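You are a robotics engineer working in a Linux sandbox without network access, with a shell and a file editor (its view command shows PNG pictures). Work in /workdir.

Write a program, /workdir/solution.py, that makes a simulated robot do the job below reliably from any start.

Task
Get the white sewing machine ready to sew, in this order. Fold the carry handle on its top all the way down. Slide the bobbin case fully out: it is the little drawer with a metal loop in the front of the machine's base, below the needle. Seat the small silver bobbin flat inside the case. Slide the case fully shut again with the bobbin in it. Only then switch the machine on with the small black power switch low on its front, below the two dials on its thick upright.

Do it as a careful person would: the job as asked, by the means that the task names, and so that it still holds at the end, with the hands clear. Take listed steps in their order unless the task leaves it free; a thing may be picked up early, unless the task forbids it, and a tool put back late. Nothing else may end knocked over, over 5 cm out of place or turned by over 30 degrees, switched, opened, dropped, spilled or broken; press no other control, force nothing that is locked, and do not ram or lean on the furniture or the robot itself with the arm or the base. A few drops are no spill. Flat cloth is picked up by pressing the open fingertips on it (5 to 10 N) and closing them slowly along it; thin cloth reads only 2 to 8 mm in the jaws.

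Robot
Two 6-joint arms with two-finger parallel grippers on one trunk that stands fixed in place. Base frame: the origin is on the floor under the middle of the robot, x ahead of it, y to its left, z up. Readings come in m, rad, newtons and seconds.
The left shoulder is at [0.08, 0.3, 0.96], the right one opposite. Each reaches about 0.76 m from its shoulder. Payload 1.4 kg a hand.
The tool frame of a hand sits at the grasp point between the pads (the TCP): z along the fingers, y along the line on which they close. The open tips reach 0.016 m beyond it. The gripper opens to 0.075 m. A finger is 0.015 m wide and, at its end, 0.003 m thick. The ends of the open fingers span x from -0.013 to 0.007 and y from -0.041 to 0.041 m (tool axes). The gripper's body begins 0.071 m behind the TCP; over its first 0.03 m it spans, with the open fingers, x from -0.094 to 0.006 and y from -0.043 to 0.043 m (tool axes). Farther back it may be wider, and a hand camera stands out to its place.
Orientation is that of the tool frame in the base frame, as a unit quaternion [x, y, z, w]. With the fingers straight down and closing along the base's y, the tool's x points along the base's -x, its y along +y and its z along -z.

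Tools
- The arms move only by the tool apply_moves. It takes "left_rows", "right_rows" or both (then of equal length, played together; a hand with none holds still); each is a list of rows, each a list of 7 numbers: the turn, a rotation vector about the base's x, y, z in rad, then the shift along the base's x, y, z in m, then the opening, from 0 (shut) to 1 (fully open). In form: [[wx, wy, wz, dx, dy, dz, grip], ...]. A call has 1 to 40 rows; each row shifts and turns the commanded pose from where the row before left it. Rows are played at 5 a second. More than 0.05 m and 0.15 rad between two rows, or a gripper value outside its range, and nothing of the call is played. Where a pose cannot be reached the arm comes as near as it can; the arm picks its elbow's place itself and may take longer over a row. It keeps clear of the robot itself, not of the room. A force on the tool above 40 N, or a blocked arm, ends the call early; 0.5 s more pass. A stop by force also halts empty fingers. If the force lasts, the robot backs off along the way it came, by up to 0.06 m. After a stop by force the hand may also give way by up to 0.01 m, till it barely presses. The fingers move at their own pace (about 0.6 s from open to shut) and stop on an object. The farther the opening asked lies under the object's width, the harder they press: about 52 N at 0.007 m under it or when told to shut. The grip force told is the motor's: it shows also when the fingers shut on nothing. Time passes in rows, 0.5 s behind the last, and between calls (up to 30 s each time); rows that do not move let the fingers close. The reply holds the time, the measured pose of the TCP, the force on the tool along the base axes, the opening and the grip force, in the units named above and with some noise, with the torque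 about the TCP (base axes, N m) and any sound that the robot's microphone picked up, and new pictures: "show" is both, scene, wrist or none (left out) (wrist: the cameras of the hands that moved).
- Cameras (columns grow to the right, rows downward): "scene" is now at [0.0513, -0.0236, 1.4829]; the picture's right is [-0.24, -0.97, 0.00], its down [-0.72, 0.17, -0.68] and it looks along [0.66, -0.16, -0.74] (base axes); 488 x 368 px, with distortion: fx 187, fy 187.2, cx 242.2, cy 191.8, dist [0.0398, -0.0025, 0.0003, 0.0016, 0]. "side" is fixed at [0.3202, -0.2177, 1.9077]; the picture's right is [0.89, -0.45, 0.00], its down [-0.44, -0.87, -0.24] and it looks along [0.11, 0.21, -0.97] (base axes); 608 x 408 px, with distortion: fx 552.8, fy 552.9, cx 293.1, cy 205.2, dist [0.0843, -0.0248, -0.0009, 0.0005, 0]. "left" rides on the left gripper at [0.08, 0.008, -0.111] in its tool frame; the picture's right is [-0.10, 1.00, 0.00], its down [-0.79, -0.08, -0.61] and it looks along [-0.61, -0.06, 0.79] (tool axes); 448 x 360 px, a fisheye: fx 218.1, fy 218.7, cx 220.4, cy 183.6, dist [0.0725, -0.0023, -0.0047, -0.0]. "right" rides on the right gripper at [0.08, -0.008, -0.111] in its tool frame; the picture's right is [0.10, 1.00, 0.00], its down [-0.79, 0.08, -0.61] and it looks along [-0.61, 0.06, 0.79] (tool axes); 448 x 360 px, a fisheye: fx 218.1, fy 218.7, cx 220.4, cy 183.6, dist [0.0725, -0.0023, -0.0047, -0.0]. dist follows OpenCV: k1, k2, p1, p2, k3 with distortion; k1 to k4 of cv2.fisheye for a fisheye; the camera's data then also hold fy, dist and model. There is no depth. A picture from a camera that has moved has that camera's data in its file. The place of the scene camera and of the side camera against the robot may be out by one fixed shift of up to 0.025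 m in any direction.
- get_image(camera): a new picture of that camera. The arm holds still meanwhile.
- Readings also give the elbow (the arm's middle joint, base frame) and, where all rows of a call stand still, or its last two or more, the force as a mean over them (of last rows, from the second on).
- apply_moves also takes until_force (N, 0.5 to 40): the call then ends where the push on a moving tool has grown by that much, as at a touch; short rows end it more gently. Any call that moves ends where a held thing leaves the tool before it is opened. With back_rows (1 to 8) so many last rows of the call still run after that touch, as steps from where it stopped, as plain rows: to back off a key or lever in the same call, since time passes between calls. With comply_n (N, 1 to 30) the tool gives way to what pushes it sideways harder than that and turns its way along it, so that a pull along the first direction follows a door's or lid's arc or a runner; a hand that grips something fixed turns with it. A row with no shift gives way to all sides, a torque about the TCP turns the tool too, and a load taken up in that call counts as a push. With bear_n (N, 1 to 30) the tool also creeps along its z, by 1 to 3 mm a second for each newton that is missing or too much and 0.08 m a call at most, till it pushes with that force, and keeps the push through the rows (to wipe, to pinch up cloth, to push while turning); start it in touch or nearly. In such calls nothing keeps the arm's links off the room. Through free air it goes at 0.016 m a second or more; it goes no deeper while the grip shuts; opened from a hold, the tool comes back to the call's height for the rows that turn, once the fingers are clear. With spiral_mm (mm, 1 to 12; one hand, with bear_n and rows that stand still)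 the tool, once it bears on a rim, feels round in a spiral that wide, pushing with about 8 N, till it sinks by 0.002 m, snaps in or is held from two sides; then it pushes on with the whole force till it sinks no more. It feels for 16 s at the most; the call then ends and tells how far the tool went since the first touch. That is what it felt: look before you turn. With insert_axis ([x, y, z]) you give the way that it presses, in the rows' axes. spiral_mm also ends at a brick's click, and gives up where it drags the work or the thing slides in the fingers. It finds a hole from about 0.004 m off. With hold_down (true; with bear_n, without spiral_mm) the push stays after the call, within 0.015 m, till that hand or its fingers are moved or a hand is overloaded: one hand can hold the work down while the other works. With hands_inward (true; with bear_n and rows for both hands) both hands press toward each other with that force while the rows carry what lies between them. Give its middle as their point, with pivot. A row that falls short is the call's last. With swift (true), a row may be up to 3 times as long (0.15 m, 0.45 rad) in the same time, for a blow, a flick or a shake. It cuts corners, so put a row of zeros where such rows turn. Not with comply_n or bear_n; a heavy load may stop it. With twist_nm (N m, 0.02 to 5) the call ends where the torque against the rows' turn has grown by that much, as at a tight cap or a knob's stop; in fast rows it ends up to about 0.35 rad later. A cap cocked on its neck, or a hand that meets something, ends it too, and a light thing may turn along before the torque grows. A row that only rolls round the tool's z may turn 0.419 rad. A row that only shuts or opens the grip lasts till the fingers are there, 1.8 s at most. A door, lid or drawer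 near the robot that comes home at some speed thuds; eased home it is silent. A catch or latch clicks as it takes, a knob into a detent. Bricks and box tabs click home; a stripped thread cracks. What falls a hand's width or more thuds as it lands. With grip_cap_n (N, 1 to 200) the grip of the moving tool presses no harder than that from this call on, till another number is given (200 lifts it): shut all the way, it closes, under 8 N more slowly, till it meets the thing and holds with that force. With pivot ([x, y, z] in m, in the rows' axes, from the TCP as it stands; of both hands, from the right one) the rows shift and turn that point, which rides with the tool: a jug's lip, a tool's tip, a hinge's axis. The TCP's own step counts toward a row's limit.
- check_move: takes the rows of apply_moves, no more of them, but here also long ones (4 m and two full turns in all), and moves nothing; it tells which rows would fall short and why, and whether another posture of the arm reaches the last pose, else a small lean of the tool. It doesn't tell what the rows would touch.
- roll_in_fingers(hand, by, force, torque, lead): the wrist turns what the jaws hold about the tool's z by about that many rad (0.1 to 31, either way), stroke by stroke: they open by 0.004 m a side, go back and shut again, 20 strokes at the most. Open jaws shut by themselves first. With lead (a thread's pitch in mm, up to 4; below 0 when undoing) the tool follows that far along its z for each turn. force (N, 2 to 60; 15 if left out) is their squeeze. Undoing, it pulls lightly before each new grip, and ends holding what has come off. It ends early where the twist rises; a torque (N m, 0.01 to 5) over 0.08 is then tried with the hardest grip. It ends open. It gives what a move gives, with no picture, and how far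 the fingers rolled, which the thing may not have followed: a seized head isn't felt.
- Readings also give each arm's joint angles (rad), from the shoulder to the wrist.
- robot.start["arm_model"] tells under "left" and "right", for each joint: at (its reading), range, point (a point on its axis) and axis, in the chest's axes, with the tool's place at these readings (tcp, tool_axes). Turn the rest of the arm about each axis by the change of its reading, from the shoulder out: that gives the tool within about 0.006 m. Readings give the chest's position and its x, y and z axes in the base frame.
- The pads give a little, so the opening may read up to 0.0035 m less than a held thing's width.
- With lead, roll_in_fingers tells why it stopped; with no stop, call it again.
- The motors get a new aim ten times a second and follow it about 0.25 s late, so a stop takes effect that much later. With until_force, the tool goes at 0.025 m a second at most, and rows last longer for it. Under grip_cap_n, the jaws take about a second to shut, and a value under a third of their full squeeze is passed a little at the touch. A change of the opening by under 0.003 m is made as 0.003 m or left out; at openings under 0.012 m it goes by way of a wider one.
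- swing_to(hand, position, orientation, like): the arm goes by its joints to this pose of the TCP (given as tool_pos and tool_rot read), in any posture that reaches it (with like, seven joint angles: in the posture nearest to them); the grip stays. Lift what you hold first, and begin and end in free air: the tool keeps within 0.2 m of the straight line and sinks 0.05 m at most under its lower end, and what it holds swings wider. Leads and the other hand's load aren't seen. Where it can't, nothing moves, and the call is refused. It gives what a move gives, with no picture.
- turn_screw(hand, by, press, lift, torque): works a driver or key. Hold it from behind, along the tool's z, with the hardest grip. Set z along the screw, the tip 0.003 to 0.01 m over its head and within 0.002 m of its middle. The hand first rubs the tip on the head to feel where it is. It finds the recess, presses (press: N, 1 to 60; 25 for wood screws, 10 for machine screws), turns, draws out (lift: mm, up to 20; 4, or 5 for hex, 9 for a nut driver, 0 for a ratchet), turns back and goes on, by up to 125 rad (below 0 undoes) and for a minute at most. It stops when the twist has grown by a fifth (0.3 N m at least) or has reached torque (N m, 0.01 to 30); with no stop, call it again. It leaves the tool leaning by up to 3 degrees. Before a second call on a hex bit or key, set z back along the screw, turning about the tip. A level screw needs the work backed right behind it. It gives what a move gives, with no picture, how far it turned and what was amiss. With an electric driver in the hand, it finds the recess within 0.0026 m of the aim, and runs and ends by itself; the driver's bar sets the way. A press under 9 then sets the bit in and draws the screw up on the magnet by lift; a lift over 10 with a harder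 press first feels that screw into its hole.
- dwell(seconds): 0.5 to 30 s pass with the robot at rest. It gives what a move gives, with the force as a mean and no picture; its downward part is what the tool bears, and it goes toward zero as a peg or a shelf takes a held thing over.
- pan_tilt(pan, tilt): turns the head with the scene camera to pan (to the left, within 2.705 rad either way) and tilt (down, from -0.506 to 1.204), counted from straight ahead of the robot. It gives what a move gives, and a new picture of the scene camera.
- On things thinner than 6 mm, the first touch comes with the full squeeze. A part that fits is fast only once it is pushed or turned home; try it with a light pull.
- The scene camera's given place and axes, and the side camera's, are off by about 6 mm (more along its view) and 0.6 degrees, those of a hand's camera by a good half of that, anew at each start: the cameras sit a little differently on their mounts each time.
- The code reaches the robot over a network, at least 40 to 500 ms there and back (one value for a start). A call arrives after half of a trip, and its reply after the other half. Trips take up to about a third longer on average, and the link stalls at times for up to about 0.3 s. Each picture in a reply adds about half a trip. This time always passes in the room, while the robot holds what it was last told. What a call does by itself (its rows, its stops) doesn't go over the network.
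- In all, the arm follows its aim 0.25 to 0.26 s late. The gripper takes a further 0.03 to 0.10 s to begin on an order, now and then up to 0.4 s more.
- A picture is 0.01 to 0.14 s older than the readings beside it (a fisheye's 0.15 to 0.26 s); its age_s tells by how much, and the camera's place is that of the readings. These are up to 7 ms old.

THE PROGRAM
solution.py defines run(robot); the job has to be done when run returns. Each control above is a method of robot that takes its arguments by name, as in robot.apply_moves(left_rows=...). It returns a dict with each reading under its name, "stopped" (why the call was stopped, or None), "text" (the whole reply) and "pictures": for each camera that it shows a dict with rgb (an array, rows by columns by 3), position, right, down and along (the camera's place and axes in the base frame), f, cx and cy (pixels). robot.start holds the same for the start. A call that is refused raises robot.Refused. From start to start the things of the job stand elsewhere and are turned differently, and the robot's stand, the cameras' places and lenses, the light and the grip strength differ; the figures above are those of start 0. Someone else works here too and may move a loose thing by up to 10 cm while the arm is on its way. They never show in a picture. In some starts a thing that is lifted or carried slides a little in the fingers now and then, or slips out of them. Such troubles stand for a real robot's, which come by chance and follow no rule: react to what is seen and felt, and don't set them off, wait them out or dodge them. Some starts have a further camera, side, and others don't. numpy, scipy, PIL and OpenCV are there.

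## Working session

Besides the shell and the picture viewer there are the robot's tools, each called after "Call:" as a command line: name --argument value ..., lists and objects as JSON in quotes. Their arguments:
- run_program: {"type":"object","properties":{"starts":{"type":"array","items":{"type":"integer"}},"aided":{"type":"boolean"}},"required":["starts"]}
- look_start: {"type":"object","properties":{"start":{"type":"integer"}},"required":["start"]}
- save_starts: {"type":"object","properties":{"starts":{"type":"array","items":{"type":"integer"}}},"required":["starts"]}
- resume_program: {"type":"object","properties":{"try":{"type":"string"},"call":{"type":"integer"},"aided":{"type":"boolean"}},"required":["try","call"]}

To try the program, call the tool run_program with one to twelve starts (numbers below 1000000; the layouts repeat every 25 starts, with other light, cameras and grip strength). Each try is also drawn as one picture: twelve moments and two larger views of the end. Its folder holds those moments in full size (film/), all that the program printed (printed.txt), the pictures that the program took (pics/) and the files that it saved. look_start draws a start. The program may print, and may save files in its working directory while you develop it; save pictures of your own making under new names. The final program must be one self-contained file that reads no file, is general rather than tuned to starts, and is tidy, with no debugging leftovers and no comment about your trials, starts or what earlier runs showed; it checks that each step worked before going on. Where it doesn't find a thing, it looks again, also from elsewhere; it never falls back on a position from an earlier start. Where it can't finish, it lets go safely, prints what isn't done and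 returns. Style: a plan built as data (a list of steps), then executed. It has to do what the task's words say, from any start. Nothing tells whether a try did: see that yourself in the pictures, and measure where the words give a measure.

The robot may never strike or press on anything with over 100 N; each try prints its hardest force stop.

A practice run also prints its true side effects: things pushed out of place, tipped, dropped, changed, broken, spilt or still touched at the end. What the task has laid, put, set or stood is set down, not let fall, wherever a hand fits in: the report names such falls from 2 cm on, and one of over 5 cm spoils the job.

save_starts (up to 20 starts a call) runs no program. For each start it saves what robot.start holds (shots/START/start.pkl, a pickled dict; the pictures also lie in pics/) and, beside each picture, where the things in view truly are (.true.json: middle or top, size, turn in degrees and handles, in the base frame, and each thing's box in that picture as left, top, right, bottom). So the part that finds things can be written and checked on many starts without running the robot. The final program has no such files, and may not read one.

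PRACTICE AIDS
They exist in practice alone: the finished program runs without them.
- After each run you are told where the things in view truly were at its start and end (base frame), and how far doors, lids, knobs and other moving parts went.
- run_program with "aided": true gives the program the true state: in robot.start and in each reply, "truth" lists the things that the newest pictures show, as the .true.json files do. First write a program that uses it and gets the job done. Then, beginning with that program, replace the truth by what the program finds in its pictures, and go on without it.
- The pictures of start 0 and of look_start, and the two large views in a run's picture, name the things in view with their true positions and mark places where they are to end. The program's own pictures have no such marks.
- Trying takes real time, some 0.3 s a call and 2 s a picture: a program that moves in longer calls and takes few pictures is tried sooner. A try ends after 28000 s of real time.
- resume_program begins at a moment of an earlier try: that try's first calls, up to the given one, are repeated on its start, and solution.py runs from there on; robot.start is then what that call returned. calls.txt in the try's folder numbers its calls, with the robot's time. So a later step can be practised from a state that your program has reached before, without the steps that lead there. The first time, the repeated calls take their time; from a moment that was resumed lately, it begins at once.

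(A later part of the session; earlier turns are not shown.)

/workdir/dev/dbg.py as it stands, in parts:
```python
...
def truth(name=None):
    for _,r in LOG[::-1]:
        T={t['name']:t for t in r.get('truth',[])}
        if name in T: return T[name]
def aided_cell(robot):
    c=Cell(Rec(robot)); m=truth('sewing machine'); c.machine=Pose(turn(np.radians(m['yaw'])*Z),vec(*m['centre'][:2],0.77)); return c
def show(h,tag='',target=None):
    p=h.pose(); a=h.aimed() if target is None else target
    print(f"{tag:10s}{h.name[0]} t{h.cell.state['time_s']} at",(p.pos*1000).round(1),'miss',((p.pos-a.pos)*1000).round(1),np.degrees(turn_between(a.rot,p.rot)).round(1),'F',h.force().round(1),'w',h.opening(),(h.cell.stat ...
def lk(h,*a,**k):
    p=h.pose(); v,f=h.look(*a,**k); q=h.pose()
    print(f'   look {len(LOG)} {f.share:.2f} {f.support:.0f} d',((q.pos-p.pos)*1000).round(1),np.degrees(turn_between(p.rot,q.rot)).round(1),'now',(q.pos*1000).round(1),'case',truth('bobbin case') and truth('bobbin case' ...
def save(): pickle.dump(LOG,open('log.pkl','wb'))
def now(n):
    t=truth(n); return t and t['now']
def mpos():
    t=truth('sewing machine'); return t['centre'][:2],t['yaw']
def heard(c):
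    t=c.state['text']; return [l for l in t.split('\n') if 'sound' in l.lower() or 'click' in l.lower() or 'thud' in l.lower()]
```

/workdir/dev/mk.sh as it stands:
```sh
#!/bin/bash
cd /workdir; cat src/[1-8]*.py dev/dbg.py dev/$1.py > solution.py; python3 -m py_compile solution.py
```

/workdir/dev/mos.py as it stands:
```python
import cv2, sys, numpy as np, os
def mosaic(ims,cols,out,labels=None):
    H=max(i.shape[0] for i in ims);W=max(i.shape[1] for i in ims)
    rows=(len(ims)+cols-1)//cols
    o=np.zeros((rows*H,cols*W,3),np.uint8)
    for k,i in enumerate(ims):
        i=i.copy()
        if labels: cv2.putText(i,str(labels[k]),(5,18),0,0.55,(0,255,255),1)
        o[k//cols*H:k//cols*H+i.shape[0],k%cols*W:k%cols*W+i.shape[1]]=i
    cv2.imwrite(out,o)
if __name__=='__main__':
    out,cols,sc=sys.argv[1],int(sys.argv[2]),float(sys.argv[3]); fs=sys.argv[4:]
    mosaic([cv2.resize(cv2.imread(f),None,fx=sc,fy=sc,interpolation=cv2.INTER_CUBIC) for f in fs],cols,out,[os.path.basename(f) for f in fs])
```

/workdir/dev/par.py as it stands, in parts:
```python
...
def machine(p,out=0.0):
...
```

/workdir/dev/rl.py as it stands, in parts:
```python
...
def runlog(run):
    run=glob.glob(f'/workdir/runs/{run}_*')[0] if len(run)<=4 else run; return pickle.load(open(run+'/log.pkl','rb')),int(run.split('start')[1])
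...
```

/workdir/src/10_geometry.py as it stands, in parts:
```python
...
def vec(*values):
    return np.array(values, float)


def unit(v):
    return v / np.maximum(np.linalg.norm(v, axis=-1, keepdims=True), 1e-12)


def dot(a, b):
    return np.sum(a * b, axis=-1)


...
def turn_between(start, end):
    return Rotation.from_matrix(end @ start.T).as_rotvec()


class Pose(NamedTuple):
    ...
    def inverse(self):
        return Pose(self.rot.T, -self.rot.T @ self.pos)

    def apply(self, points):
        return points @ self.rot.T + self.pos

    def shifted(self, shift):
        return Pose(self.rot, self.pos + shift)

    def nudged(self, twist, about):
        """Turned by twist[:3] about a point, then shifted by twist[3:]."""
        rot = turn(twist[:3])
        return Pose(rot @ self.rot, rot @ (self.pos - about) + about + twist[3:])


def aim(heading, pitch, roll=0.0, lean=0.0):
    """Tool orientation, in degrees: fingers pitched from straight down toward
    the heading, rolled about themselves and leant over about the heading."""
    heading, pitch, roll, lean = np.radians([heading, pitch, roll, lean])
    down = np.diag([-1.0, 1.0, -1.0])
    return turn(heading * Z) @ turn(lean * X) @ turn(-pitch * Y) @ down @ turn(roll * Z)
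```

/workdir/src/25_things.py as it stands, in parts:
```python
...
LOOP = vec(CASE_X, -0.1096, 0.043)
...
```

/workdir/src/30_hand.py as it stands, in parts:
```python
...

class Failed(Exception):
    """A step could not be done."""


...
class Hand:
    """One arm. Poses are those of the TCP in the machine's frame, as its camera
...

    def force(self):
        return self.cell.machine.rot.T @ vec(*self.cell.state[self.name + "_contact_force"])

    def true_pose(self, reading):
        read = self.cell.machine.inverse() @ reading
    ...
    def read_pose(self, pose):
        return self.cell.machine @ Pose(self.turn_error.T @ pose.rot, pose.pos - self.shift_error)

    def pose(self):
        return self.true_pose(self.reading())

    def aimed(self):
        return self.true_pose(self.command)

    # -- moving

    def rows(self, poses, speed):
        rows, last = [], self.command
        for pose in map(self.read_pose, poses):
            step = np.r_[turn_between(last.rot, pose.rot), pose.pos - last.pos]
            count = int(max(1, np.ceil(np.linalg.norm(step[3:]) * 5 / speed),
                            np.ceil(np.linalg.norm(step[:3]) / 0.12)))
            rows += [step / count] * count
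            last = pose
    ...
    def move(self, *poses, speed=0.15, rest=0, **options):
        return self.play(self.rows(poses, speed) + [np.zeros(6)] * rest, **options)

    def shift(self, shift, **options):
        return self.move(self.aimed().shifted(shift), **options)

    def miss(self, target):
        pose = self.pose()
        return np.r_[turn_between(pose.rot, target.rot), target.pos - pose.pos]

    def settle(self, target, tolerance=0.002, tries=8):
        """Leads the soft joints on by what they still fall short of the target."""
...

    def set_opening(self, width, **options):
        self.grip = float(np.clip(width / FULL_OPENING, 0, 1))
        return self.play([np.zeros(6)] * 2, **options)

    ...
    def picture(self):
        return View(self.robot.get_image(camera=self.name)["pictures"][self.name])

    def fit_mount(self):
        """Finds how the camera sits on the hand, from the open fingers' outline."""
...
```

```bash
cd /workdir
python3 - <<'E'
s=open('src/30_hand.py').read()
s=s.replace('''class Failed(Exception):''','''JOINT_STIFFNESS = vec(80, 80, 80, 10, 10, 10)        # N m per rad
JOINT_FRICTION = vec(0.35, 1.0, 0.6, 0.1, 0.1, 0.06)  # N m


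class Failed(Exception):''')
s=s.replace('''    def force(self):
        return self.cell.machine.rot.T @ vec(*self.cell.state[self.name + "_contact_force"])

''','')
s=s.replace('''    # -- moving
''','''    def jacobian(self):
        """The TCP's turn and shift for a turn of each joint."""
        model, state = self.robot.start["arm_model"][self.name], self.cell.state
        link, joints = Pose(np.eye(3), np.zeros(3)), []
        for at, point, axis, angle in zip(model["at"], np.array(model["point"]), np.array(model["axis"]),
                                          state[self.name + "_joint angles"]):
            if axis.any():
                joints.append((link.rot @ axis, link.apply(point)))
                link = link @ Pose(np.eye(3), np.zeros(3)).nudged(np.r_[axis * (angle - at), 0, 0, 0], point)
        axes, points = np.swapaxes(joints, 0, 1)
        to_machine = np.array(state["chest axes"]) @ self.cell.machine.rot
        shifts = np.cross(axes, link.apply(vec(*model["tcp"])) - points)
        return np.hstack([axes @ to_machine, shifts @ to_machine]).T

    def force(self):
        """What the fingers push with, from how far the soft joints trail their command."""
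        jacobian = self.jacobian()
        lag = np.linalg.lstsq(jacobian, self.miss(self.aimed()), rcond=0.01)[0]
        return np.linalg.lstsq(jacobian[3:].T / JOINT_FRICTION[:, None],
                               JOINT_STIFFNESS * lag / JOINT_FRICTION, rcond=None)[0]

    # -- moving
''')
s=s.replace('''    def set_opening(self''','''    def press(self, pose, force):
        """Commands what makes the hand push with this force where it is at this pose."""
        jacobian = self.jacobian()
        lead = jacobian @ (jacobian[3:].T @ force / JOINT_STIFFNESS)
        return self.move(pose.nudged(lead, pose.pos), speed=0.05)

    def set_opening(self''')
open('src/30_hand.py','w').write(s)
E
cat > dev/x5.py <<'E'
def slide(h,d,name,goal,most=12):
    start=h.pose(); f=2
    for i in range(30):
        p=dot(h.pose().pos-start.pos,d)
        h.press(start.shifted(p*d),f*d); show(h,f'push {f}'); print('      ',now(name),heard(h.cell),mpos())
        if abs(now(name)-goal)<0.0004: break
        if dot(h.pose().pos-start.pos,d)-p<0.003: f+=1
        if f>most: break
    h.press(h.pose(),(f+1)*d); show(h,'home'); print('      ',now(name),heard(h.cell),mpos()); lk(h)
    h.move(h.pose(),speed=0.05); show(h,'relax'); print('      ',now(name))
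def go(h,t,tag,case=None,lee=(0.02,0.004),tol=0.002):
    h.move(t); show(h,tag,t); lk(h,case,lee); h.settle(t,tol); show(h,tag+' set',t)
def descend(h,t,tag,n=3):
    a=h.pose()
    for k in range(1,n+1):
        p=Pose(t.rot,a.pos+(t.pos-a.pos)*k/n); h.move(h.aimed().nudged(h.miss(p),h.aimed().pos),speed=0.05); show(h,tag,p)
    h.settle(t,0.002,2); show(h,tag,t)
def loop(L,out,d):
    rot=aim(0,30,lean=15); t=Pose(rot,LOOP-out*Y-rot@vec(0,0,0.005))
    L.set_opening(0.02)
    go(L,t.shifted(vec(-0.03,-0.03,0.05)),'near',out)
    go(L,t.shifted(vec(0,-0.007,0.026)),'above',out); lk(L,out)
    descend(L,t,'down'); lk(L,out)
    L.set_opening(0); show(L,'shut'); L.cell.right.picture()
    slide(L,d,'bobbin case',0.052-out)
    L.set_opening(0.02); L.move(L.pose().shifted(vec(0,-0.01,0.04))); lk(L,0.052-out)
def run(robot):
    c=aided_cell(robot); L,R=c.left,c.right
    P='sewing machine power'
    try:
        print(L.fit_mount().share); L.set_opening(0.02)
        R.move(Pose(aim(105,45),vec(-0.06,-0.27,0.12))); print(R.fit_mount().share); lk(R,0.0,(0.05,0.008))
        p=L.pose().pos
        L.move(Pose(aim(30,5),vec(min(p[0],-0.33),p[1],0.15)),Pose(aim(0,10),vec(-0.33,-0.05,0.15))); lk(L,0.0,(0.05,0.008))
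        L.move(Pose(aim(0,15,lean=5),vec(-0.29,-0.16,0.12))); lk(L,0.0,(0.04,0.008))
        loop(L,0.0,-Y)
        L.move(Pose(aim(0,20,lean=5),vec(-0.28,-0.17,0.1))); lk(L,0.052)
        L.set_opening(0.045)
        b=c.machine.inverse().apply(vec(*truth('bobbin')['centre'])); print('bobbin',b)
        j=c.machine.inverse().apply(vec(0.06,0.3,0.9)); head=np.degrees(np.arctan2(*(b-j)[1::-1]))
        rot=aim(head,25); t=Pose(rot,b+0.013*Z-0.006*unit(rot[:,2]*(1,1,0)))
        r=c.robot.check_move(left_rows=[[*turn_between(L.command.rot,L.read_pose(t).rot),*(L.read_pose(t).pos-L.command.pos),0.5]]); print({k:v for k,v in r.items() if k!='truth'})
        for z in (0.12,0.06,0.025): go(L,t.shifted(z*Z),'pick',0.052,(0.03,0.006))
        print('bobbin',c.machine.inverse().apply(vec(*truth('bobbin')['centre'])))
        descend(L,t,'down'); lk(L,0.052)
        L.set_opening(0,grip_cap_n=20); show(L,'shut'); lk(L,0.052)
        L.shift(0.06*Z,speed=0.06); show(L,'lift'); lk(L,0.052); print(truth('bobbin'))
        rot=aim(0,25,lean=10); t=Pose(rot,vec(-0.135,-0.108,0.041)-rot@vec(-0.0003,0,0.0143))
        L.move(Pose(rot,vec(-0.28,-0.16,0.11)))
        go(L,t.shifted(vec(-0.03,-0.03,0.06)),'near',0.052)
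        go(L,t.shifted(vec(0,-0.005,0.03)),'above',0.052); lk(L,0.052); R.picture()
        descend(L,t,'down'); lk(L,0.052); R.picture(); print(c.machine.inverse().apply(vec(*truth('bobbin')['centre'])),truth('bobbin'))
        L.set_opening(0.027,grip_cap_n=200); print(c.machine.inverse().apply(vec(*truth('bobbin')['centre'])),truth('bobbin'))
        L.move(L.pose().shifted(vec(0,-0.006,0.035)),speed=0.05); lk(L,0.052); R.picture()
        loop(L,0.052,Y)
        L.move(Pose(aim(0,15,lean=5),vec(-0.29,-0.16,0.12))); lk(L,0.0)
        R.set_opening(0)
        rot=aim(80,80,-90); tip=vec(0.142,-0.0705,0.095)-rot@vec(0.006,0,0.016)
        R.move(Pose(aim(85,60,-40),vec(0.03,-0.24,0.15)),Pose(rot,tip+vec(-0.01,-0.09,0.0))); show(R,'sw'); lk(R,0.0,(0.04,0.008))
        go(R,Pose(rot,tip-0.02*Y),'sw',0.0)
        descend(R,Pose(rot,tip),'in',2); lk(R,0.0)
        slide(R,X,P,0.01)
        R.move(R.pose().shifted(-0.003*X-0.02*Y)); lk(R,0.0)
        R.move(R.pose().shifted(-0.04*Y)); lk(R,0.0)
        c.robot.get_image(camera='scene'); print(now(P),mpos())
    finally: save()
E
dev/mk.sh x5
```

```text
(no output)
```

Call:
run_program --starts '[21]' --aided true

```text
start 21: the program ran to its end; ended at 148 s after 167 calls; force stops 0; side effects: sewing machine carry handle was not taken as far as it goes; picture: runs/009_start21/film.png
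truly, at the start (base frame, m): sewing machine carry handle middle [0.654, -0.089, 1.095], turned to 0.0 degrees (shut 0.0, open 85.0); bobbin case middle [0.507, -0.052, 0.806], slid to 0.0 (shut 0.0, open 0.052); bobbin middle [0.288, 0.166, 0.776], turned -42.0 degrees; sewing machine bobbin case top [0.516, -0.042, 0.803], turned -45.0 degrees; sewing machine power middle [0.71, -0.259, 0.865], slid to 0.0 (shut 0.0, open 0.01); sewing machine reverse key middle [0.532, -0.054, 0.955], slid to -0.0 (shut 0.0, open 0.003); sewing machine tension dial middle [0.564, -0.101, 1.02], turned to 50.0 degrees (shut 0.0, open 100.0); sewing machine length dial middle [0.691, -0.249, 0.92], turned to 100.0 degrees (shut 0.0, open 150.0); sewing machine start key middle [0.508, -0.03, 0.955], slid to -0.0 (shut 0.0, open 0.003); sewing machine stitch dial middle [0.691, -0.249, 0.995], turned to 0.0 degrees (shut 0.0, open 110.0); sewing machine middle [0.651, -0.099, 0.916], turned -45.0 degrees; presser foot lever middle [0.575, -0.017, 0.898], slid to 0.0 (shut 0.0, open 0.012); sewing machine plug middle [0.82, -0.367, 0.88], turned -135.0 degrees; sewing machine handwheel middle [0.804, -0.252, 0.995], turned to 0.0 degrees (shut 0.0, open 360.0); thread spool middle [0.753, -0.152, 1.09], turned 135.0 degrees; sewing machine cord middle [0.831, -0.303, 0.789]
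truly, at the end (base frame, m): sewing machine carry handle middle [0.654, -0.089, 1.095], turned to 0.0 degrees (shut 0.0, open 85.0); bobbin case middle [0.507, -0.052, 0.806], slid to 0.0 (shut 0.0, open 0.052); bobbin middle [0.291, 0.163, 0.776], turned -41.0 degrees; sewing machine bobbin case top [0.516, -0.042, 0.803], turned -45.0 degrees; sewing machine power middle [0.717, -0.266, 0.865], slid to 0.01 (shut 0.0, open 0.01); sewing machine length dial middle [0.691, -0.249, 0.92], turned to 100.0 degrees (shut 0.0, open 150.0); sewing machine stitch dial middle [0.691, -0.249, 0.995], turned to 0.0 degrees (shut 0.0, open 110.0); sewing machine plug middle [0.82, -0.367, 0.88], turned -135.0 degrees; sewing machine start key middle [0.508, -0.03, 0.955], slid to -0.0 (shut 0.0, open 0.003); sewing machine cord middle [0.831, -0.303, 0.789]; sewing machine middle [0.651, -0.099, 0.916], turned -45.0 degrees; sewing machine reverse key middle [0.532, -0.054, 0.955], slid to -0.0 (shut 0.0, open 0.003); sewing machine handwheel middle [0.804, -0.252, 0.995], turned to 0.0 degrees (shut 0.0, open 360.0); presser foot lever middle [0.575, -0.017, 0.897], slid to 0.0003 (shut 0.0, open 0.012); sewing machine tension dial middle [0.564, -0.101, 1.02], turned to 50.0 degrees (shut 0.0, open 100.0); thread spool middle [0.753, -0.152, 1.09], turned 135.0 degrees
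truly, parts that move: sewing machine carry handle turns from 0 (shut) to 85 (open) degrees: 0 at the start, 0 to 0 on the way, 0 at the end; bobbin case slides from 0 (shut) to 52 (open) mm: 0 at the start, 0 to 52 on the way, 0 at the end; sewing machine power slides from 0 (shut) to 10 (open) mm: 0 at the start, 0 to 10 on the way, 10 at the end; sewing machine reverse key slides from 0 (shut) to 3 (open) mm: -0 at the start, -0 to -0 on the way, -0 at the end; sewing machine tension dial turns from 0 (shut) to 100 (open) degrees: 50 at the start, 50 to 50 on the way, 50 at the end; sewing machine length dial turns from 0 (shut) to 150 (open) degrees: 100 at the start, 100 to 100 on the way, 100 at the end; sewing machine start key slides from 0 (shut) to 3 (open) mm: -0 at the start, -0 to -0 on the way, -0 at the end; sewing machine stitch dial turns from 0 (shut) to 110 (open) degrees: 0 at the start, 0 to 0 on the way, 0 at the end
-0.1  0.1 -0.1] F [ 1.8  3.  -1.1] w 0.0 
in        r t132.0 at [134.1 -95.4  97.5] miss [ 0.5 -0.3 -0.4] [-0.  -0.3  0. ] F [ 2.   3.4 -1.3] w 0.0 
in        r t133.0 at [133.3 -85.1  98.6] miss [-0.  -0.1  0.8] [-0.1 -0.4  0.1] F [ 2.4  4.  -1.6] w 0.0 
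in        r t133.0 at [133.3 -85.1  98.6] miss [-0.  -0.1  0.8] [-0.1 -0.4  0.1] F [ 2.4  4.  -1.6] w 0.0 
   look 150 0.72 141 d [0.1 0.2 0.2] [-0.2 -0.3 -0.3] now [133.4 -84.9  98.8] case -0.0
push 2    r t134.5 at [141.8 -89.8 100.2] miss [-3.3  1.1 -2.5] [-0.3  0.5  0.4] F [ 0.3 -0.3  0.3] w 0.0 
       0.0 [] ([0.651, -0.099], -45.0)
push 2    r t135.3 at [143.3 -86.6 104.9] miss [-9.9  4.5  2.2] [0.2 0.3 1.5] F [ 1.5  0.1 -0.2] w 0.0 
       0.0 [] ([0.651, -0.099], -45.0)
push 3    r t136.1 at [144.2 -87.4 102.7] miss [-16.3   6.8  -1.8] [-0.2  1.1  3. ] F [ 3.5  1.4 -0.3] w 0.0 
       0.0 [] ([0.651, -0.099], -45.0)
push 4    r t136.9 at [144.8 -87.5 100.3] miss [-22.5   9.7  -6.2] [-0.6  2.   4.3] F [ 4.6  1.5 -0.1] w 0.0 
       0.0 [] ([0.651, -0.099], -45.0)
push 5    r t137.8 at [145.1 -87.5  97. ] miss [-28.6  12.8 -11.7] [-0.8  2.7  5.5] F [5.2 0.8 0. ] w 0.0 
       0.0001 [] ([0.651, -0.099], -45.0)
push 6    r t138.7 at [145.5 -87.6  95.9] miss [-34.4  15.6 -15. ] [-1.   3.4  6.7] F [6.3 1.  0.1] w 0.0 
       0.0001 [] ([0.651, -0.099], -45.0)
push 7    r t139.5 at [146.2 -87.9  95.4] miss [-40.   18.4 -17.6] [-1.3  3.8  8. ] F [7.5 1.3 0.1] w 0.0 
       0.0001 [] ([0.651, -0.099], -45.0)
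push 8    r t140.3 at [147.1 -88.2  94.2] miss [-45.8  21.1 -20.9] [-1.7  4.7  9.1] F [8.4 1.2 0.5] w 0.0 
       0.0007 [] ([0.651, -0.099], -45.0)
push 9    r t141.2 at [152.6 -88.3  97.2] miss [-46.9  24.  -20.3] [-1.5  4.6  9.8] F [8.7 0.9 0.5] w 0.0 
       0.0065 [] ([0.651, -0.099], -45.0)
push 9    r t142.0 at [156.6 -88.5  95.3] miss [-48.1  24.4 -21.9] [-1.5  4.7  9.8] F [8.5 0.5 0.5] w 0.0 
       0.01 [] ([0.651, -0.099], -45.0)
home      r t143.0 at [158.3 -89.2  91.2] miss [-56.2  30.6 -24.8] [-1.7  5.1 11.5] F [ 8.8 -1.3  0.9] w 0.0 
       0.01 [] ([0.651, -0.099], -45.0)
   look 162 0.78 136 d [-7.1  4.6 -1.7] [-0.2  0.2  1.1] now [151.3 -84.6  89.5] case -0.0
relax     r t145.4 at [146.8 -82.5  88.8] miss [-4.5  2.2 -0.7] [0.1 0.4 0.8] F [ 0.7 -0.  -0.1] w 0.0 
       0.01
   look 165 0.77 130 d [ 5.5 -3.3 -0.6] [-0.3 -0.1 -0.8] now [ 146.8 -106.8   73.6] case 0.0
   look 167 0.79 138 d [ 0.8 -0.  -0.4] [0.2 0.  0.2] now [ 145.7 -147.9   63.2] case 0.0
0.01 ([0.651, -0.099], -45.0)
```

```bash
cd /workdir; head -150 runs/009_start21/printed.txt | cut -c1-420 | sed 's/\[\] (\[0.651, -0.099\], -45.0)//' | awk '/^       [-0-9]/{printf " ->%s",$0; next}{printf "\n%s",$0}' | tr -s ' '
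```

```text
0.9871827017143407
0.9411956884604346
 look 6 0.83 228 d [-0.5 -1.7 -2.2] [-1. -3.1 1.2] now [ -60.6 -272.2 116.2] case 0.0
 look 8 0.96 60 d [-4. 2.8 0. ] [ 0.6 0.4 -0.8] now [-335.8 -46.4 151.2] case 0.0
 look 10 0.77 100 d [ 1.7 1. -2.4] [0.5 0.8 0.3] now [-291.8 -158.2 118.9] case 0.0
near l t12.8 at [-169. -140.7 100.5] miss [-1.5 0. 3.3] [-0.5 -0. 0.2] F [ 0.4 0.2 -0.1] w 0.0204 
 look 13 0.73 179 d [-1. 0.9 -1.8] [ 0.2 0.3 -0.2] now [-170.1 -139.8 98.7] case 0.0
near set l t14.8 at [-167.3 -139.7 95.7] miss [ 0.2 1. -1.4] [0.2 0. 0. ] F [-0.2 -0.3 0.5] w 0.0204 
above l t15.9 at [-137.2 -118.5 78. ] miss [ 0.3 -0.8 4.9] [ 0.1 -0.5 -0. ] F [ 0.2 0.2 -0.5] w 0.0204 
 look 17 0.64 130 d [ 0.8 -2.5 -0. ] [ 0.2 -0. -0.1] now [-136.4 -121. 78. ] case 0.0
above set l t17.1 at [-136.8 -118.5 74.1] miss [ 0.7 -0.8 0.9] [-0.1 -0.3 -0. ] F [-0.2 0.2 -0.2] w 0.0204 
 look 19 0.65 141 d [0.2 0.3 0.2] [-0. 0.1 0. ] now [-136.6 -118.2 74.3] case 0.0
down l t18.3 at [-137.4 -116.5 65.6] miss [-0.5 -0.7 0.4] [-0. 0.3 0.2] F [ 0.7 0.5 -1.4] w 0.0204 
down l t19.1 at [-136.4 -112.5 55.6] miss [ 0.8 0.7 -0.6] [-0. -0.1 -0.2] F [ 0.5 0.4 -1.1] w 0.0204 
down l t19.9 at [-137.1 -110.8 49.3] miss [ 0.4 -0.1 2.2] [ 0. -0.4 -0.3] F [-0.1 0.3 -0.6] w 0.0204 
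down l t20.7 at [-138.6 -110.9 46.2] miss [-1.1 -0.2 -0.9] [ 0. 0.2 -0.1] F [-0.2 0.2 -0.2] w 0.0204 
 look 24 0.66 118 d [-0.3 0.3 0.5] [0. 0. 0.] now [-138.9 -110.6 46.7] case 0.0
shut l t22.3 at [-139.7 -109.8 46.4] miss [-0.1 -1. 6.5] [ 0.3 -0.6 -0.2] F [ 0.3 0.1 -0.8] w 0.0071 
push 2 l t23.5 at [-139.4 -114.2 46.8] miss [-1. 9.1 1.4] [1.6 0.2 0.8] F [ 0.5 -1.3 -0.8] w 0.0071 -> 0.0002 
push 2 l t24.3 at [-139.4 -114.6 47. ] miss [-1. 13.1 1.5] [1.6 0.2 0.7] F [-0. -2. 0.1] w 0.0071 -> 0.0003 
push 3 l t25.1 at [-139.4 -115.4 46.9] miss [-1.5 19.5 1.9] [2.4 0.3 1.2] F [-0.3 -3. 0.5] w 0.0071 -> 0.0003 
push 4 l t26.0 at [-139.3 -118.4 46.9] miss [-2.1 24.1 2.3] [3.2 0.3 1.7] F [-0.2 -3.7 0.3] w 0.007 -> 0.0029 
push 4 l t26.8 at [-139.4 -122. 47. ] miss [-2.1 23.5 2.3] [3.3 0.3 1.6] F [-0.2 -3.6 0.1] w 0.007 -> 0.0065 
push 4 l t27.6 at [-139.3 -125.6 46.9] miss [-2.1 23.6 2.1] [3.3 0.4 1.6] F [-0.1 -3.6 0.1] w 0.007 -> 0.0103 
push 4 l t28.4 at [-139.5 -129.5 46.8] miss [-2.3 23.3 1.9] [3.2 0.2 1.5] F [-0.7 -3.7 0.8] w 0.007 -> 0.014 
push 4 l t29.2 at [-139.4 -133. 46.9] miss [-2.1 23.7 1.9] [3.2 0.4 1.4] F [-0.4 -3.7 0.5] w 0.007 -> 0.0176 
push 4 l t30.1 at [-139.4 -137.1 47. ] miss [-2.2 23.2 1.9] [3.2 0.4 1.6] F [-0.3 -3.6 0.3] w 0.007 -> 0.0215 
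push 4 l t30.9 at [-139.7 -141.2 46.6] miss [-2.4 23.1 1.4] [3.2 0.4 1.5] F [-0.4 -3.6 0.5] w 0.007 -> 0.0254 
push 4 l t31.7 at [-139.7 -144.6 47. ] miss [-2.5 23.9 1.7] [3.1 0.4 1.5] F [-0.7 -3.8 1. ] w 0.007 -> 0.0288 
push 4 l t32.5 at [-139.4 -148.9 47.1] miss [-2.1 23. 1.7] [3. 0.4 1.4] F [-0.6 -3.6 0.8] w 0.007 -> 0.0331 
push 4 l t33.4 at [-139.8 -153.8 47. ] miss [-2.6 22.4 1.5] [3.1 0.5 1.5] F [-0.2 -3.4 0.3] w 0.007 -> 0.0379 
push 4 l t34.2 at [-139.6 -158.4 46.9] miss [-2.3 22.8 1.3] [3.1 0.6 1.5] F [-0.2 -3.5 0.3] w 0.007 -> 0.0427 
push 4 l t35.0 at [-139.7 -163.4 47. ] miss [-2.5 22.5 1.3] [3.1 0.6 1.5] F [-0.1 -3.4 0.2] w 0.007 -> 0.0475 
push 4 l t35.8 at [-139.7 -168. 47. ] miss [-2.5 22.8 1.2] [3.1 0.7 1.5] F [ 0.1 -3.4 0. ] w 0.007 -> 0.052 
home l t36.8 at [-139.5 -168.7 47.3] miss [-2.9 33.8 0.9] [4.7 0.7 3.2] F [-0.2 -4.9 0.1] w 0.007 -> 0.052 
 look 44 0.61 103 d [-0.7 5.5 0.4] [0.3 0.1 0.6] now [-140.2 -163.2 47.8] case 0.052
relax l t38.6 at [-140.4 -159.3 47.8] miss [-0.2 3.9 0. ] [0.5 0. 0.4] F [-0.1 -0.6 0.2] w 0.007 -> 0.052
 look 48 0.68 159 d [ 0.9 -2.9 -2.1] [-0.2 -0.2 -0.5] now [-142.6 -167.2 71.6] case 0.052
 look 50 0.76 106 d [ 0.8 -3. 2. ] [ 0.1 -0.2 -0. ] now [-277.6 -169.6 97.4] case 0.052
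bobbin [-0.4441 -0.0693 0.006 ]
{'stopped': None, 'text': "left hand would fall short: row 1 (row 1: the arm would meet the robot's body; short by 0.005 m and 0.0 rad; no clear posture reaches the last pose from here; it does with the tool turned by [-0.209, 0.122, -0.105] rad about the base axes)", 'left hand would fall short': "row 1 (row 1: the arm would meet the robot's body; short by 0.005 m and 0.0 rad; no clear posture reaches the last pose 
pick l t46.8 at [-446. -66.1 139.1] miss [3.9 4.7 0.1] [0.9 0. 0.5] F [ 0. -0.9 -0.9] w 0.045 
 look 54 0.85 37 d [4. 0.7 0.3] [-0.4 0.1 0.4] now [-442. -65.4 139.4] case 0.052
pick set l t47.9 at [-450.5 -69.4 139.1] miss [-0.6 1.4 0.1] [-0.1 0.2 -0. ] F [ 0.5 -1.2 -1.9] w 0.045 
pick l t49.1 at [-448.1 -67. 81.5] miss [1.8 3.8 2.5] [ 0.5 -0.2 0.4] F [ 1.3 -0.5 -3.3] w 0.045 
 look 57 0.87 36 d [-0.6 -0.1 1. ] [-0.1 -0. 0.1] now [-448.7 -67.1 82.5] case 0.052
pick set l t50.3 at [-450.8 -69.3 78.4] miss [-1. 1.5 -0.6] [ 0.3 -0. 0.2] F [ 0.8 -1. -1.9] w 0.045 
pick l t51.3 at [-447.9 -66.9 46.4] miss [2. 3.9 2.4] [ 0.7 -0.2 0.3] F [ 1.3 -0.5 -3.6] w 0.045 
 look 60 0.87 32 d [-1.5 0. 1.4] [-0.1 -0. 0.1] now [-449.3 -66.9 47.8] case 0.052
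pick set l t52.6 at [-449.6 -69.4 43.3] miss [ 0.3 1.4 -0.7] [ 0.1 -0.1 0.3] F [ 0.7 -0.9 -2.2] w 0.045 
bobbin [-0.4441 -0.0693 0.006 ]
down l t53.4 at [-450.1 -69.9 35.4] miss [-0.4 -0. 0.2] [0.1 0. 0.2] F [ 0.9 -0.9 -2.5] w 0.045 
down l t54.2 at [-450.1 -69.9 28.9] miss [-0.3 0.4 1.8] [-0. 0.2 0.2] F [ 2.9 -0.5 -7.5] w 0.045 
down l t55.0 at [-450.1 -69.9 28.8] miss [-0.2 0.9 9.8] [-0. 0.2 0.2] F [ 11.1 1.1 -28.5] w 0.045 
down l t56.7 at [-450.2 -70. 28.8] miss [-0.3 0.8 9.8] [0. 0.3 0.1] F [ 27.7 4.2 -70.7] w 0.045 
 look 67 0.92 35 d [-0.7 0. 0.5] [-0. 0. 0.1] now [-450.9 -70. 29.3] case 0.052
shut l t60.6 at [-449.3 -69.9 30.1] miss [ 2.3 8.2 33.9] [0.8 0.2 1.1] F [ 27.8 4.2 -70.6] w 0.0 
 look 69 0.00 0 d [0. 0. 0.] [0. 0. 0.] now [-449.3 -69.9 30.1] case 0.052
lift l t62.6 at [-455.2 -71.8 83.6] miss [-3.6 6.4 27.4] [0.6 1.3 1.2] F [ 18.2 2.3 -43.6] w 0.0 
 look 71 0.83 14 d [0. 0. 0.] [0. 0. 0.] now [-455.2 -71.8 83.6] case 0.052
{'name': 'bobbin', 'centre': [0.291, 0.163, 0.776], 'size': [0.021, 0.02, 0.012], 'yaw': -41.0, 'tilt': 0, 'foot_top_z': [0.77, 0.782]}
near l t66.4 at [-173. -135.9 150.5] miss [-1.7 4.3 36.9] [ 1.1 -0. 1.1] F [ 11.1 1.6 -20. ] w 0.0 
 look 74 0.70 193 d [-1.1 -1.6 -3. ] [ 0.6 -0.3 -1. ] now [-174.1 -137.5 147.5] case 0.052
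near set l t73.6 at [-172.3 -140. 113.9] miss [-1. 0.2 0.3] [-0.1 0.2 -0.2] F [ 9.8 0.7 -16.6] w 0.0 
above l t74.6 at [-141.8 -112.1 119.3] miss [-0.5 3.2 35.7] [ 0.7 -0.1 0.9] F [ 12.4 2.2 -22.6] w 0.0 
 look 84 0.63 140 d [0.5 0.9 0.6] [-0.1 -0. 0.1] now [-141.3 -111.2 119.9] case 0.052
above set l t78.8 at [-140. -114.8 83.7] miss [1.3 0.4 0.1] [-0. -0.2 -0.2] F [ 10.5 1.2 -17.6] w 0.0 
 look 89 0.70 169 d [-1.5 1.8 -2.2] [-0.2 0.6 0.1] now [-141.5 -113. 81.5] case 0.052
down l t80.2 at [-141.3 -112.7 73.5] miss [ 0.2 -0.7 1.3] [-0.2 -0.3 -0.1] F [ 9.6 1.1 -15.8] w 0.0 
down l t81.2 at [-140.3 -112. 70.7] miss [ 1.1 -0.8 7.8] [-0.2 -0.6 0. ] F [ 10.6 1.5 -17.4] w 0.0 
down l t82.3 at [-140.4 -110.2 60.8] miss [0.9 0. 7.2] [ 0.3 -0.6 -0. ] F [ 10.6 1.5 -17.9] w 0.0 
down l t83.1 at [-140.8 -111. 55.3] miss [ 0.5 -0.8 1.7] [ 0.1 -0.3 -0.1] F [ 10.1 1.5 -17.5] w 0.0 
 look 95 0.66 143 d [ 0.3 -0.9 2. ] [0.1 0. 0.1] now [-140.5 -111.9 57.3] case 0.052
[-0.4398 -0.0693 0.006 ] {'name': 'bobbin', 'centre': [0.291, 0.163, 0.776], 'size': [0.021, 0.02, 0.012], 'yaw': -41.0, 'tilt': 0, 'foot_top_z': [0.77, 0.782]}
[-0.4398 -0.0693 0.006 ] {'name': 'bobbin', 'centre': [0.291, 0.163, 0.776], 'size': [0.021, 0.02, 0.012], 'yaw': -41.0, 'tilt': 0, 'foot_top_z': [0.77, 0.782]}
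 look 99 0.57 91 d [ 0.1 1.3 -0.9] [ 0.1 -0.5 -0.1] now [-139.9 -111. 129.4] case 0.052
near l t90.7 at [-167.8 -186.7 122.5] miss [-0.3 6. 25.4] [0.6 1.4 1. ] F [ 10. 0.8 -14.4] w 0.02 
 look 103 0.75 203 d [ 0. 0.7 -2.1] [0.3 0.4 0.1] now [-167.8 -186.1 120.5] case 0.052
near set l t92.7 at [-168.5 -192.6 96.6] miss [-1. 0.2 -0.6] [0. 0. 0.2] F [ 8.3 0. -10.7] w 0.02 
above l t93.8 at [-137.9 -165.1 108.5] miss [-0.4 4.6 35.3] [ 0.7 -0.2 1.3] F [ 10.4 1.3 -14.7] w 0.02 
 look 107 0.68 149 d [ 0.8 -2.6 2. ] [-0.1 -0.5 -0.1] now [-137.1 -167.7 110.5] case 0.052
above set l t99.3 at [-138.1 -169.5 71.7] miss [-0.6 0.2 -1.5] [ 0.1 0.3 -0.1] F [ 8.7 0.8 -11. ] w 0.02 
 look 114 0.68 153 d [-1.4 0.3 -2.1] [-0.1 0.5 -0.1] now [-139.6 -169.2 69.6] case 0.052
down l t100.5 at [-136.2 -167.9 68.1] miss [ 2.7 -0.9 6. ] [-0.2 -0.7 0.1] F [ 9.6 1.1 -12.3] w 0.02 
down l t101.5 at [-138.1 -165. 58.4] miss [ 0. -0.1 3.8] [-0.2 -0.7 0.3] F [ 8.8 1.1 -11.3] w 0.02 
down l t102.5 at [-136.5 -162.6 57.1] miss [1. 0.1 9.9] [ 0.2 -0.7 0.2] F [ 10. 1.4 -13.4] w 0.02 
down l t103.3 at [-137.2 -162.1 47.2] miss [0.3 0.7 0. ] [ 0. -0.1 0.2] F [ 9.7 1.3 -13.2] w 0.02 
 look 119 0.62 115 d [0.5 0.4 1. ] [ 0.1 -0.1 0.2] now [-136.8 -161.7 48.2] case 0.052
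shut l t104.9 at [-139.2 -161.1 47.7] miss [-2.5 4.1 37.1] [0.8 0.6 1.6] F [ 10.3 1.4 -13.9] w 0.0063 
push 2 l t106.7 at [-139.4 -159.3 50.4] miss [ 1.1 -11.9 2.3] [-2.5 1.2 -0.3] F [ 4.3 2.7 -5.2] w 0.0063 -> 0.05 
push 3 l t107.5 at [-139.5 -158.4 50. ] miss [ 1.6 -19.6 1.6] [-3.6 1.1 -0.9] F [ 4.4 3.9 -5.3] w 0.0063 -> 0.0499 
push 4 l t108.3 at [-139.4 -155. 49.9] miss [ 2.3 -24.1 1.3] [-4.4 1. -1.3] F [ 4.4 4.6 -5.1] w 0.0062 -> 0.047 
push 4 l t109.2 at [-139.4 -150.7 49.7] miss [ 2.3 -23. 1. ] [-4.1 1.2 -1.2] F [ 4.9 4.6 -6. ] w 0.0062 -> 0.0426 
push 4 l t110.0 at [-139.3 -146.3 49.7] miss [ 2.5 -22.9 0.9] [-4. 1.3 -1.2] F [ 5.1 4.7 -6.4] w 0.0062 -> 0.0381 
push 4 l t110.8 at [-139.4 -142.5 50.1] miss [ 2.4 -23.4 1.1] [-3.9 1.4 -1.1] F [ 5.5 4.8 -7. ] w 0.0062 -> 0.0344 
push 4 l t111.6 at [-139.2 -137.1 50. ] miss [ 2.7 -21.8 0.9] [-3.6 1.5 -1. ] F [ 5.8 4.7 -7.6] w 0.0062 -> 0.0291 
push 4 l t112.5 at [-139.1 -131.1 49.9] miss [ 2.7 -21.2 0.7] [-3.5 1.6 -1. ] F [ 5.9 4.7 -7.8] w 0.0062 -> 0.0231 
push 4 l t113.3 at [-139.4 -125. 49.7] miss [ 2.5 -21. 0.3] [-3.4 1.6 -1. ] F [ 5.9 4.7 -7.8] w 0.0062 -> 0.0169 
push 4 l t114.1 at [-139.4 -118.8 49.8] miss [ 2.5 -20.8 0.3] [-3.4 1.7 -1. ] F [ 5.9 4.8 -7.8] w 0.0062 -> 0.0109 
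push 4 l t114.9 at [-139.3 -112.6 49.5] miss [ 2.6 -20.8 -0.2] [-3.3 1.8 -1. ] F [ 6.3 4.9 -8.5] w 0.0062 -> 0.0045 
push 4 l t115.8 at [-139.2 -107.9 50. ] miss [ 2.6 -22.2 0.2] [-3.3 1.6 -0.9] F [ 6. 5.1 -8.2] w 0.0062 -> -0.0 ['heard: thud'] ([0.651, -0.099], -45.0)
home l t116.8 at [-139.2 -106.7 49.7] miss [ 3.3 -32.5 -3. ] [-5. 1. -2.3] F [ 3.9 6.1 -5.4] w 0.0062 -> -0.0 
 look 135 0.68 119 d [-0. -3.9 -1.2] [-0.6 0.2 -0.4] now [-139.2 -110.6 48.5] case -0.0
relax l t118.8 at [-138.7 -113.1 49. ] miss [ 0.5 -2.5 0.5] [-1. 1.6 0.5] F [ 5.1 1.9 -7.8] w 0.0061 -> 0.0
 look 139 0.61 146 d [1.9 5.6 8.7] [ 0.4 -1.7 0.4] now [-143.2 -106.2 136.5] case -0.0
 look 141 0.73 94 d [-1.8 -0.3 -5.1] [-0.1 1.1 0.1] now [-291.4 -152.5 143.6] case -0.0
sw r t128.2 at [ 121.4 -176.4 99. ] miss [-1.9 -1.4 1.2] [-0.1 0.6 -0.2] F [0.7 1. 0.1] w 0.0 
 look 144 0.80 160 d [-1.2 2.5 3.9] [ 0.7 1.2 -2.4] now [ 120.3 -173.8 102.8] case -0.0
sw r t129.8 at [ 132.4 -106.5 103.7] miss [-0.9 -1.5 6. ] [ 0.8 -0.4 0.1] F [ 1.9 3. -1.2] w 0.0 
 look 146 0.74 156 d [ 0.9 -0.7 1.2] [ 0.2 -0.1 -0.2] now [ 133.4 -107.2 104.9] case -0.0
sw set r t131.0 at [ 133.7 -105.2 98. ] miss [ 0.4 -0.2 0.2] [-0.1 0.1 -0.1] F [ 1.8 3. -1.1] w 0.0 
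in r t132.0 at [134.1 -95.4 97.5] miss [ 0.5 -0.3 -0.4] [-0. -0.3 0. ] F [ 2. 3.4 -1.3] w 0.0 
in r t133.0 at [133.3 -85.1 98.6] miss [-0. -0.1 0.8] [-0.1 -0.4 0.1] F [ 2.4 4. -1.6] w 0.0 
in r t133.0 at [133.3 -85.1 98.6] miss [-0. -0.1 0.8] [-0.1 -0.4 0.1] F [ 2.4 4. -1.6] w 0.0 
 look 150 0.72 141 d [0.1 0.2 0.2] [-0.2 -0.3 -0.3] now [133.4 -84.9 98.8] case -0.0
push 2 r t134.5 at [141.8 -89.8 100.2] miss [-3.3 1.1 -2.5] [-0.3 0.5 0.4] F [ 0.3 -0.3 0.3] w 0.0 -> 0.0 
push 2 r t135.3 at [143.3 -86.6 104.9] miss [-9.9 4.5 2.2] [0.2 0.3 1.5] F [ 1.5 0.1 -0.2] w 0.0 
```

```bash
cd /workdir/dev; python3 - <<'E'
from rl import *
L,st=runlog('009'); base=set(L[0][1].keys())
for i,(tag,r) in enumerate(L):
    ex={k:v for k,v in r.items() if k not in base and k!='truth' and 'joints allow' not in k}
    other=[l for l in r['text'].split('\n') if l.split(':')[0] not in r]
    if (ex or other) and tag!='start' and tag[0]!='get_image': print(i+1,tag[0],ex,other)
print(L[64][1]['text'])
E
cd ..; grep -n "" runs/009_start21/calls.txt | sed -n 60,75p | cut -c1-200
```

```text
3 apply_moves {'left_mean force': [0.77, 0.11, 0.35], 'right_mean force': [0.25, -0.17, 0.02]} []
11 apply_moves {'left_mean force': [-1.97, 3.21, -0.55], 'right_mean force': [3.36, -0.54, -0.09]} []
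25 apply_moves {'left_mean force': [-6.12, 6.29, 1.07], 'right_mean force': [2.82, -0.55, -0.22]} []
43 apply_moves {'left hand out of reach, approached as far as the arm can': 'row 2 (row 2: the arm would meet the other arm; short by 0.004 m and 0.017 rad)'} []
46 apply_moves {'left_mean force': [-1.62, 2.37, 0.06], 'right_mean force': [2.59, -0.19, -0.33]} []
51 apply_moves {'left_mean force': [0.01, -0.85, -0.76], 'right_mean force': [2.32, -0.43, -0.27]} []
52 check_move {'left hand would fall short': "row 1 (row 1: the arm would meet the robot's body; short by 0.005 m and 0.0 rad; no clear posture reaches the last pose from here; it does with the tool turned by [-0.209, 0.122, -0.105] rad about the base axes)"} []
64 apply_moves {'left hand out of reach, approached as far as the arm can': "row 1 (row 1: the arm would meet the robot's body; short by 0.01 m and 0.0 rad)"} []
65 apply_moves {'left hand out of reach, approached as far as the arm can': "row 1 (row 1: the arm would meet the robot's body; short by 0.01 m and 0.0 rad)"} []
66 apply_moves {'left hand out of reach, approached as far as the arm can': "row 1 (row 1: the arm would meet the robot's body; short by 0.01 m and 0.0 rad)"} []
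68 apply_moves {'left_mean force': [-0.2, 0.64, 1.63], 'right_mean force': [1.87, -0.22, -0.25]} []
97 apply_moves {'left_mean force': [0.72, -0.61, -0.11], 'right_mean force': [1.8, -0.19, -0.17]} []
101 apply_moves {'left_mean force': [-2.65, 3.04, -0.29], 'right_mean force': [1.27, 0.21, -0.61]} []
120 apply_moves {'left_mean force': [-4.69, 4.82, 1.4], 'right_mean force': [1.25, -0.11, -0.31]} []
133 apply_moves {'heard': 'thud'} []
137 apply_moves {'left_mean force': [1.46, -2.44, -3.94], 'right_mean force': [0.82, -0.06, -0.17]} []
142 apply_moves {'left_mean force': [3.53, -3.21, 0.56], 'right_mean force': [0.08, 0.4, -0.5]} []
time_s: 55.9
left_tool_pos: [0.2809, 0.1681, 0.7992]
left_tool_rot: [0.253, 0.942, -0.067, 0.212]
left_contact_force: [-0.2, -0.4, 2.0]
left_moment: [0.05, 0.07, 0.04]
left_width: 0.045
left_finger_force: 0.1
left_joint angles: [0.525, 0.023, 0.0, 2.637, 0.033, 1.552, 0.005]
left_elbow: [0.0819, 0.287, 1.224]
left hand out of reach, approached as far as the arm can: row 1 (row 1: the arm would meet the robot's body; short by 0.01 m and 0.0 rad)
right_tool_pos: [0.416, -0.2479, 0.8882]
right_tool_rot: [-0.46, 0.803, 0.192, 0.328]
right_contact_force: [2.1, -0.2, 0.2]
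right_moment: [0.0, 0.06, -0.03]
right_width: 0.075
right_finger_force: 0.1
right_joint angles: [-0.07, 0.157, 0.0, 2.129, 0.449, 0.888, -0.963]
right_elbow: [0.1209, -0.304, 1.2208]
left joints allow a turn about the tool's z of: [1.571, 0.0]
chest position: [0.0001, 0.0001, 0.9599]
chest axes: [[1.0, 0.0, 0.0], [0.0, 1.0, 0.0], [0.0, 0.0, 1.0]]
head pan, tilt: [-0.311, 0.902]
60:60 52.6 s apply_moves
61:61 53.4 s apply_moves
62:62 54.2 s apply_moves
63:63 55.0 s apply_moves
64:64 55.9 s apply_moves
65:65 56.7 s apply_moves
66:66 56.8 s get_image
67:67 60.6 s apply_moves
68:68 60.7 s get_image
69:69 62.6 s apply_moves
70:70 62.8 s get_image
71:71 65.0 s apply_moves
72:72 66.4 s apply_moves
73:73 66.5 s get_image
74:74 67.8 s apply_moves
75:75 68.7 s apply_moves
```

```bash
cd /workdir; ls runs/009_start21/pics/*left.png | xargs -n1 basename | tr '\n' ' '; ls runs/009_start21/pics/*right.png | xargs -n1 basename| tr '\n' ' '
```

```text
000_left.png 001_left.png 008_left.png 010_left.png 013_left.png 018_left.png 020_left.png 026_left.png 049_left.png 054_left.png 056_left.png 061_left.png 064_left.png 067_left.png 075_left.png 078_left.png 080_left.png 084_left.png 095_left.png 101_left.png 108_left.png 112_left.png 117_left.png 122_left.png 130_left.png 135_left.png 154_left.png 158_left.png 161_left.png 000_right.png 004_right.png 005_right.png 028_right.png 102_right.png 109_right.png 113_right.png 138_right.png 164_right.png 167_right.png 171_right.png 184_right.png 188_right.png 190_right.png 
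```

```bash
cd /workdir
P=runs/009_start21/pics; python3 dev/mos.py dev/a.png 4 1.1 $P/001_left.png $P/008_left.png $P/010_left.png $P/013_left.png $P/020_left.png $P/026_left.png $P/054_left.png $P/061_left.png $P/064_left.png $P/067_left.png $P/075_left.png $P/108_left.png
```

```text
(no output)
```

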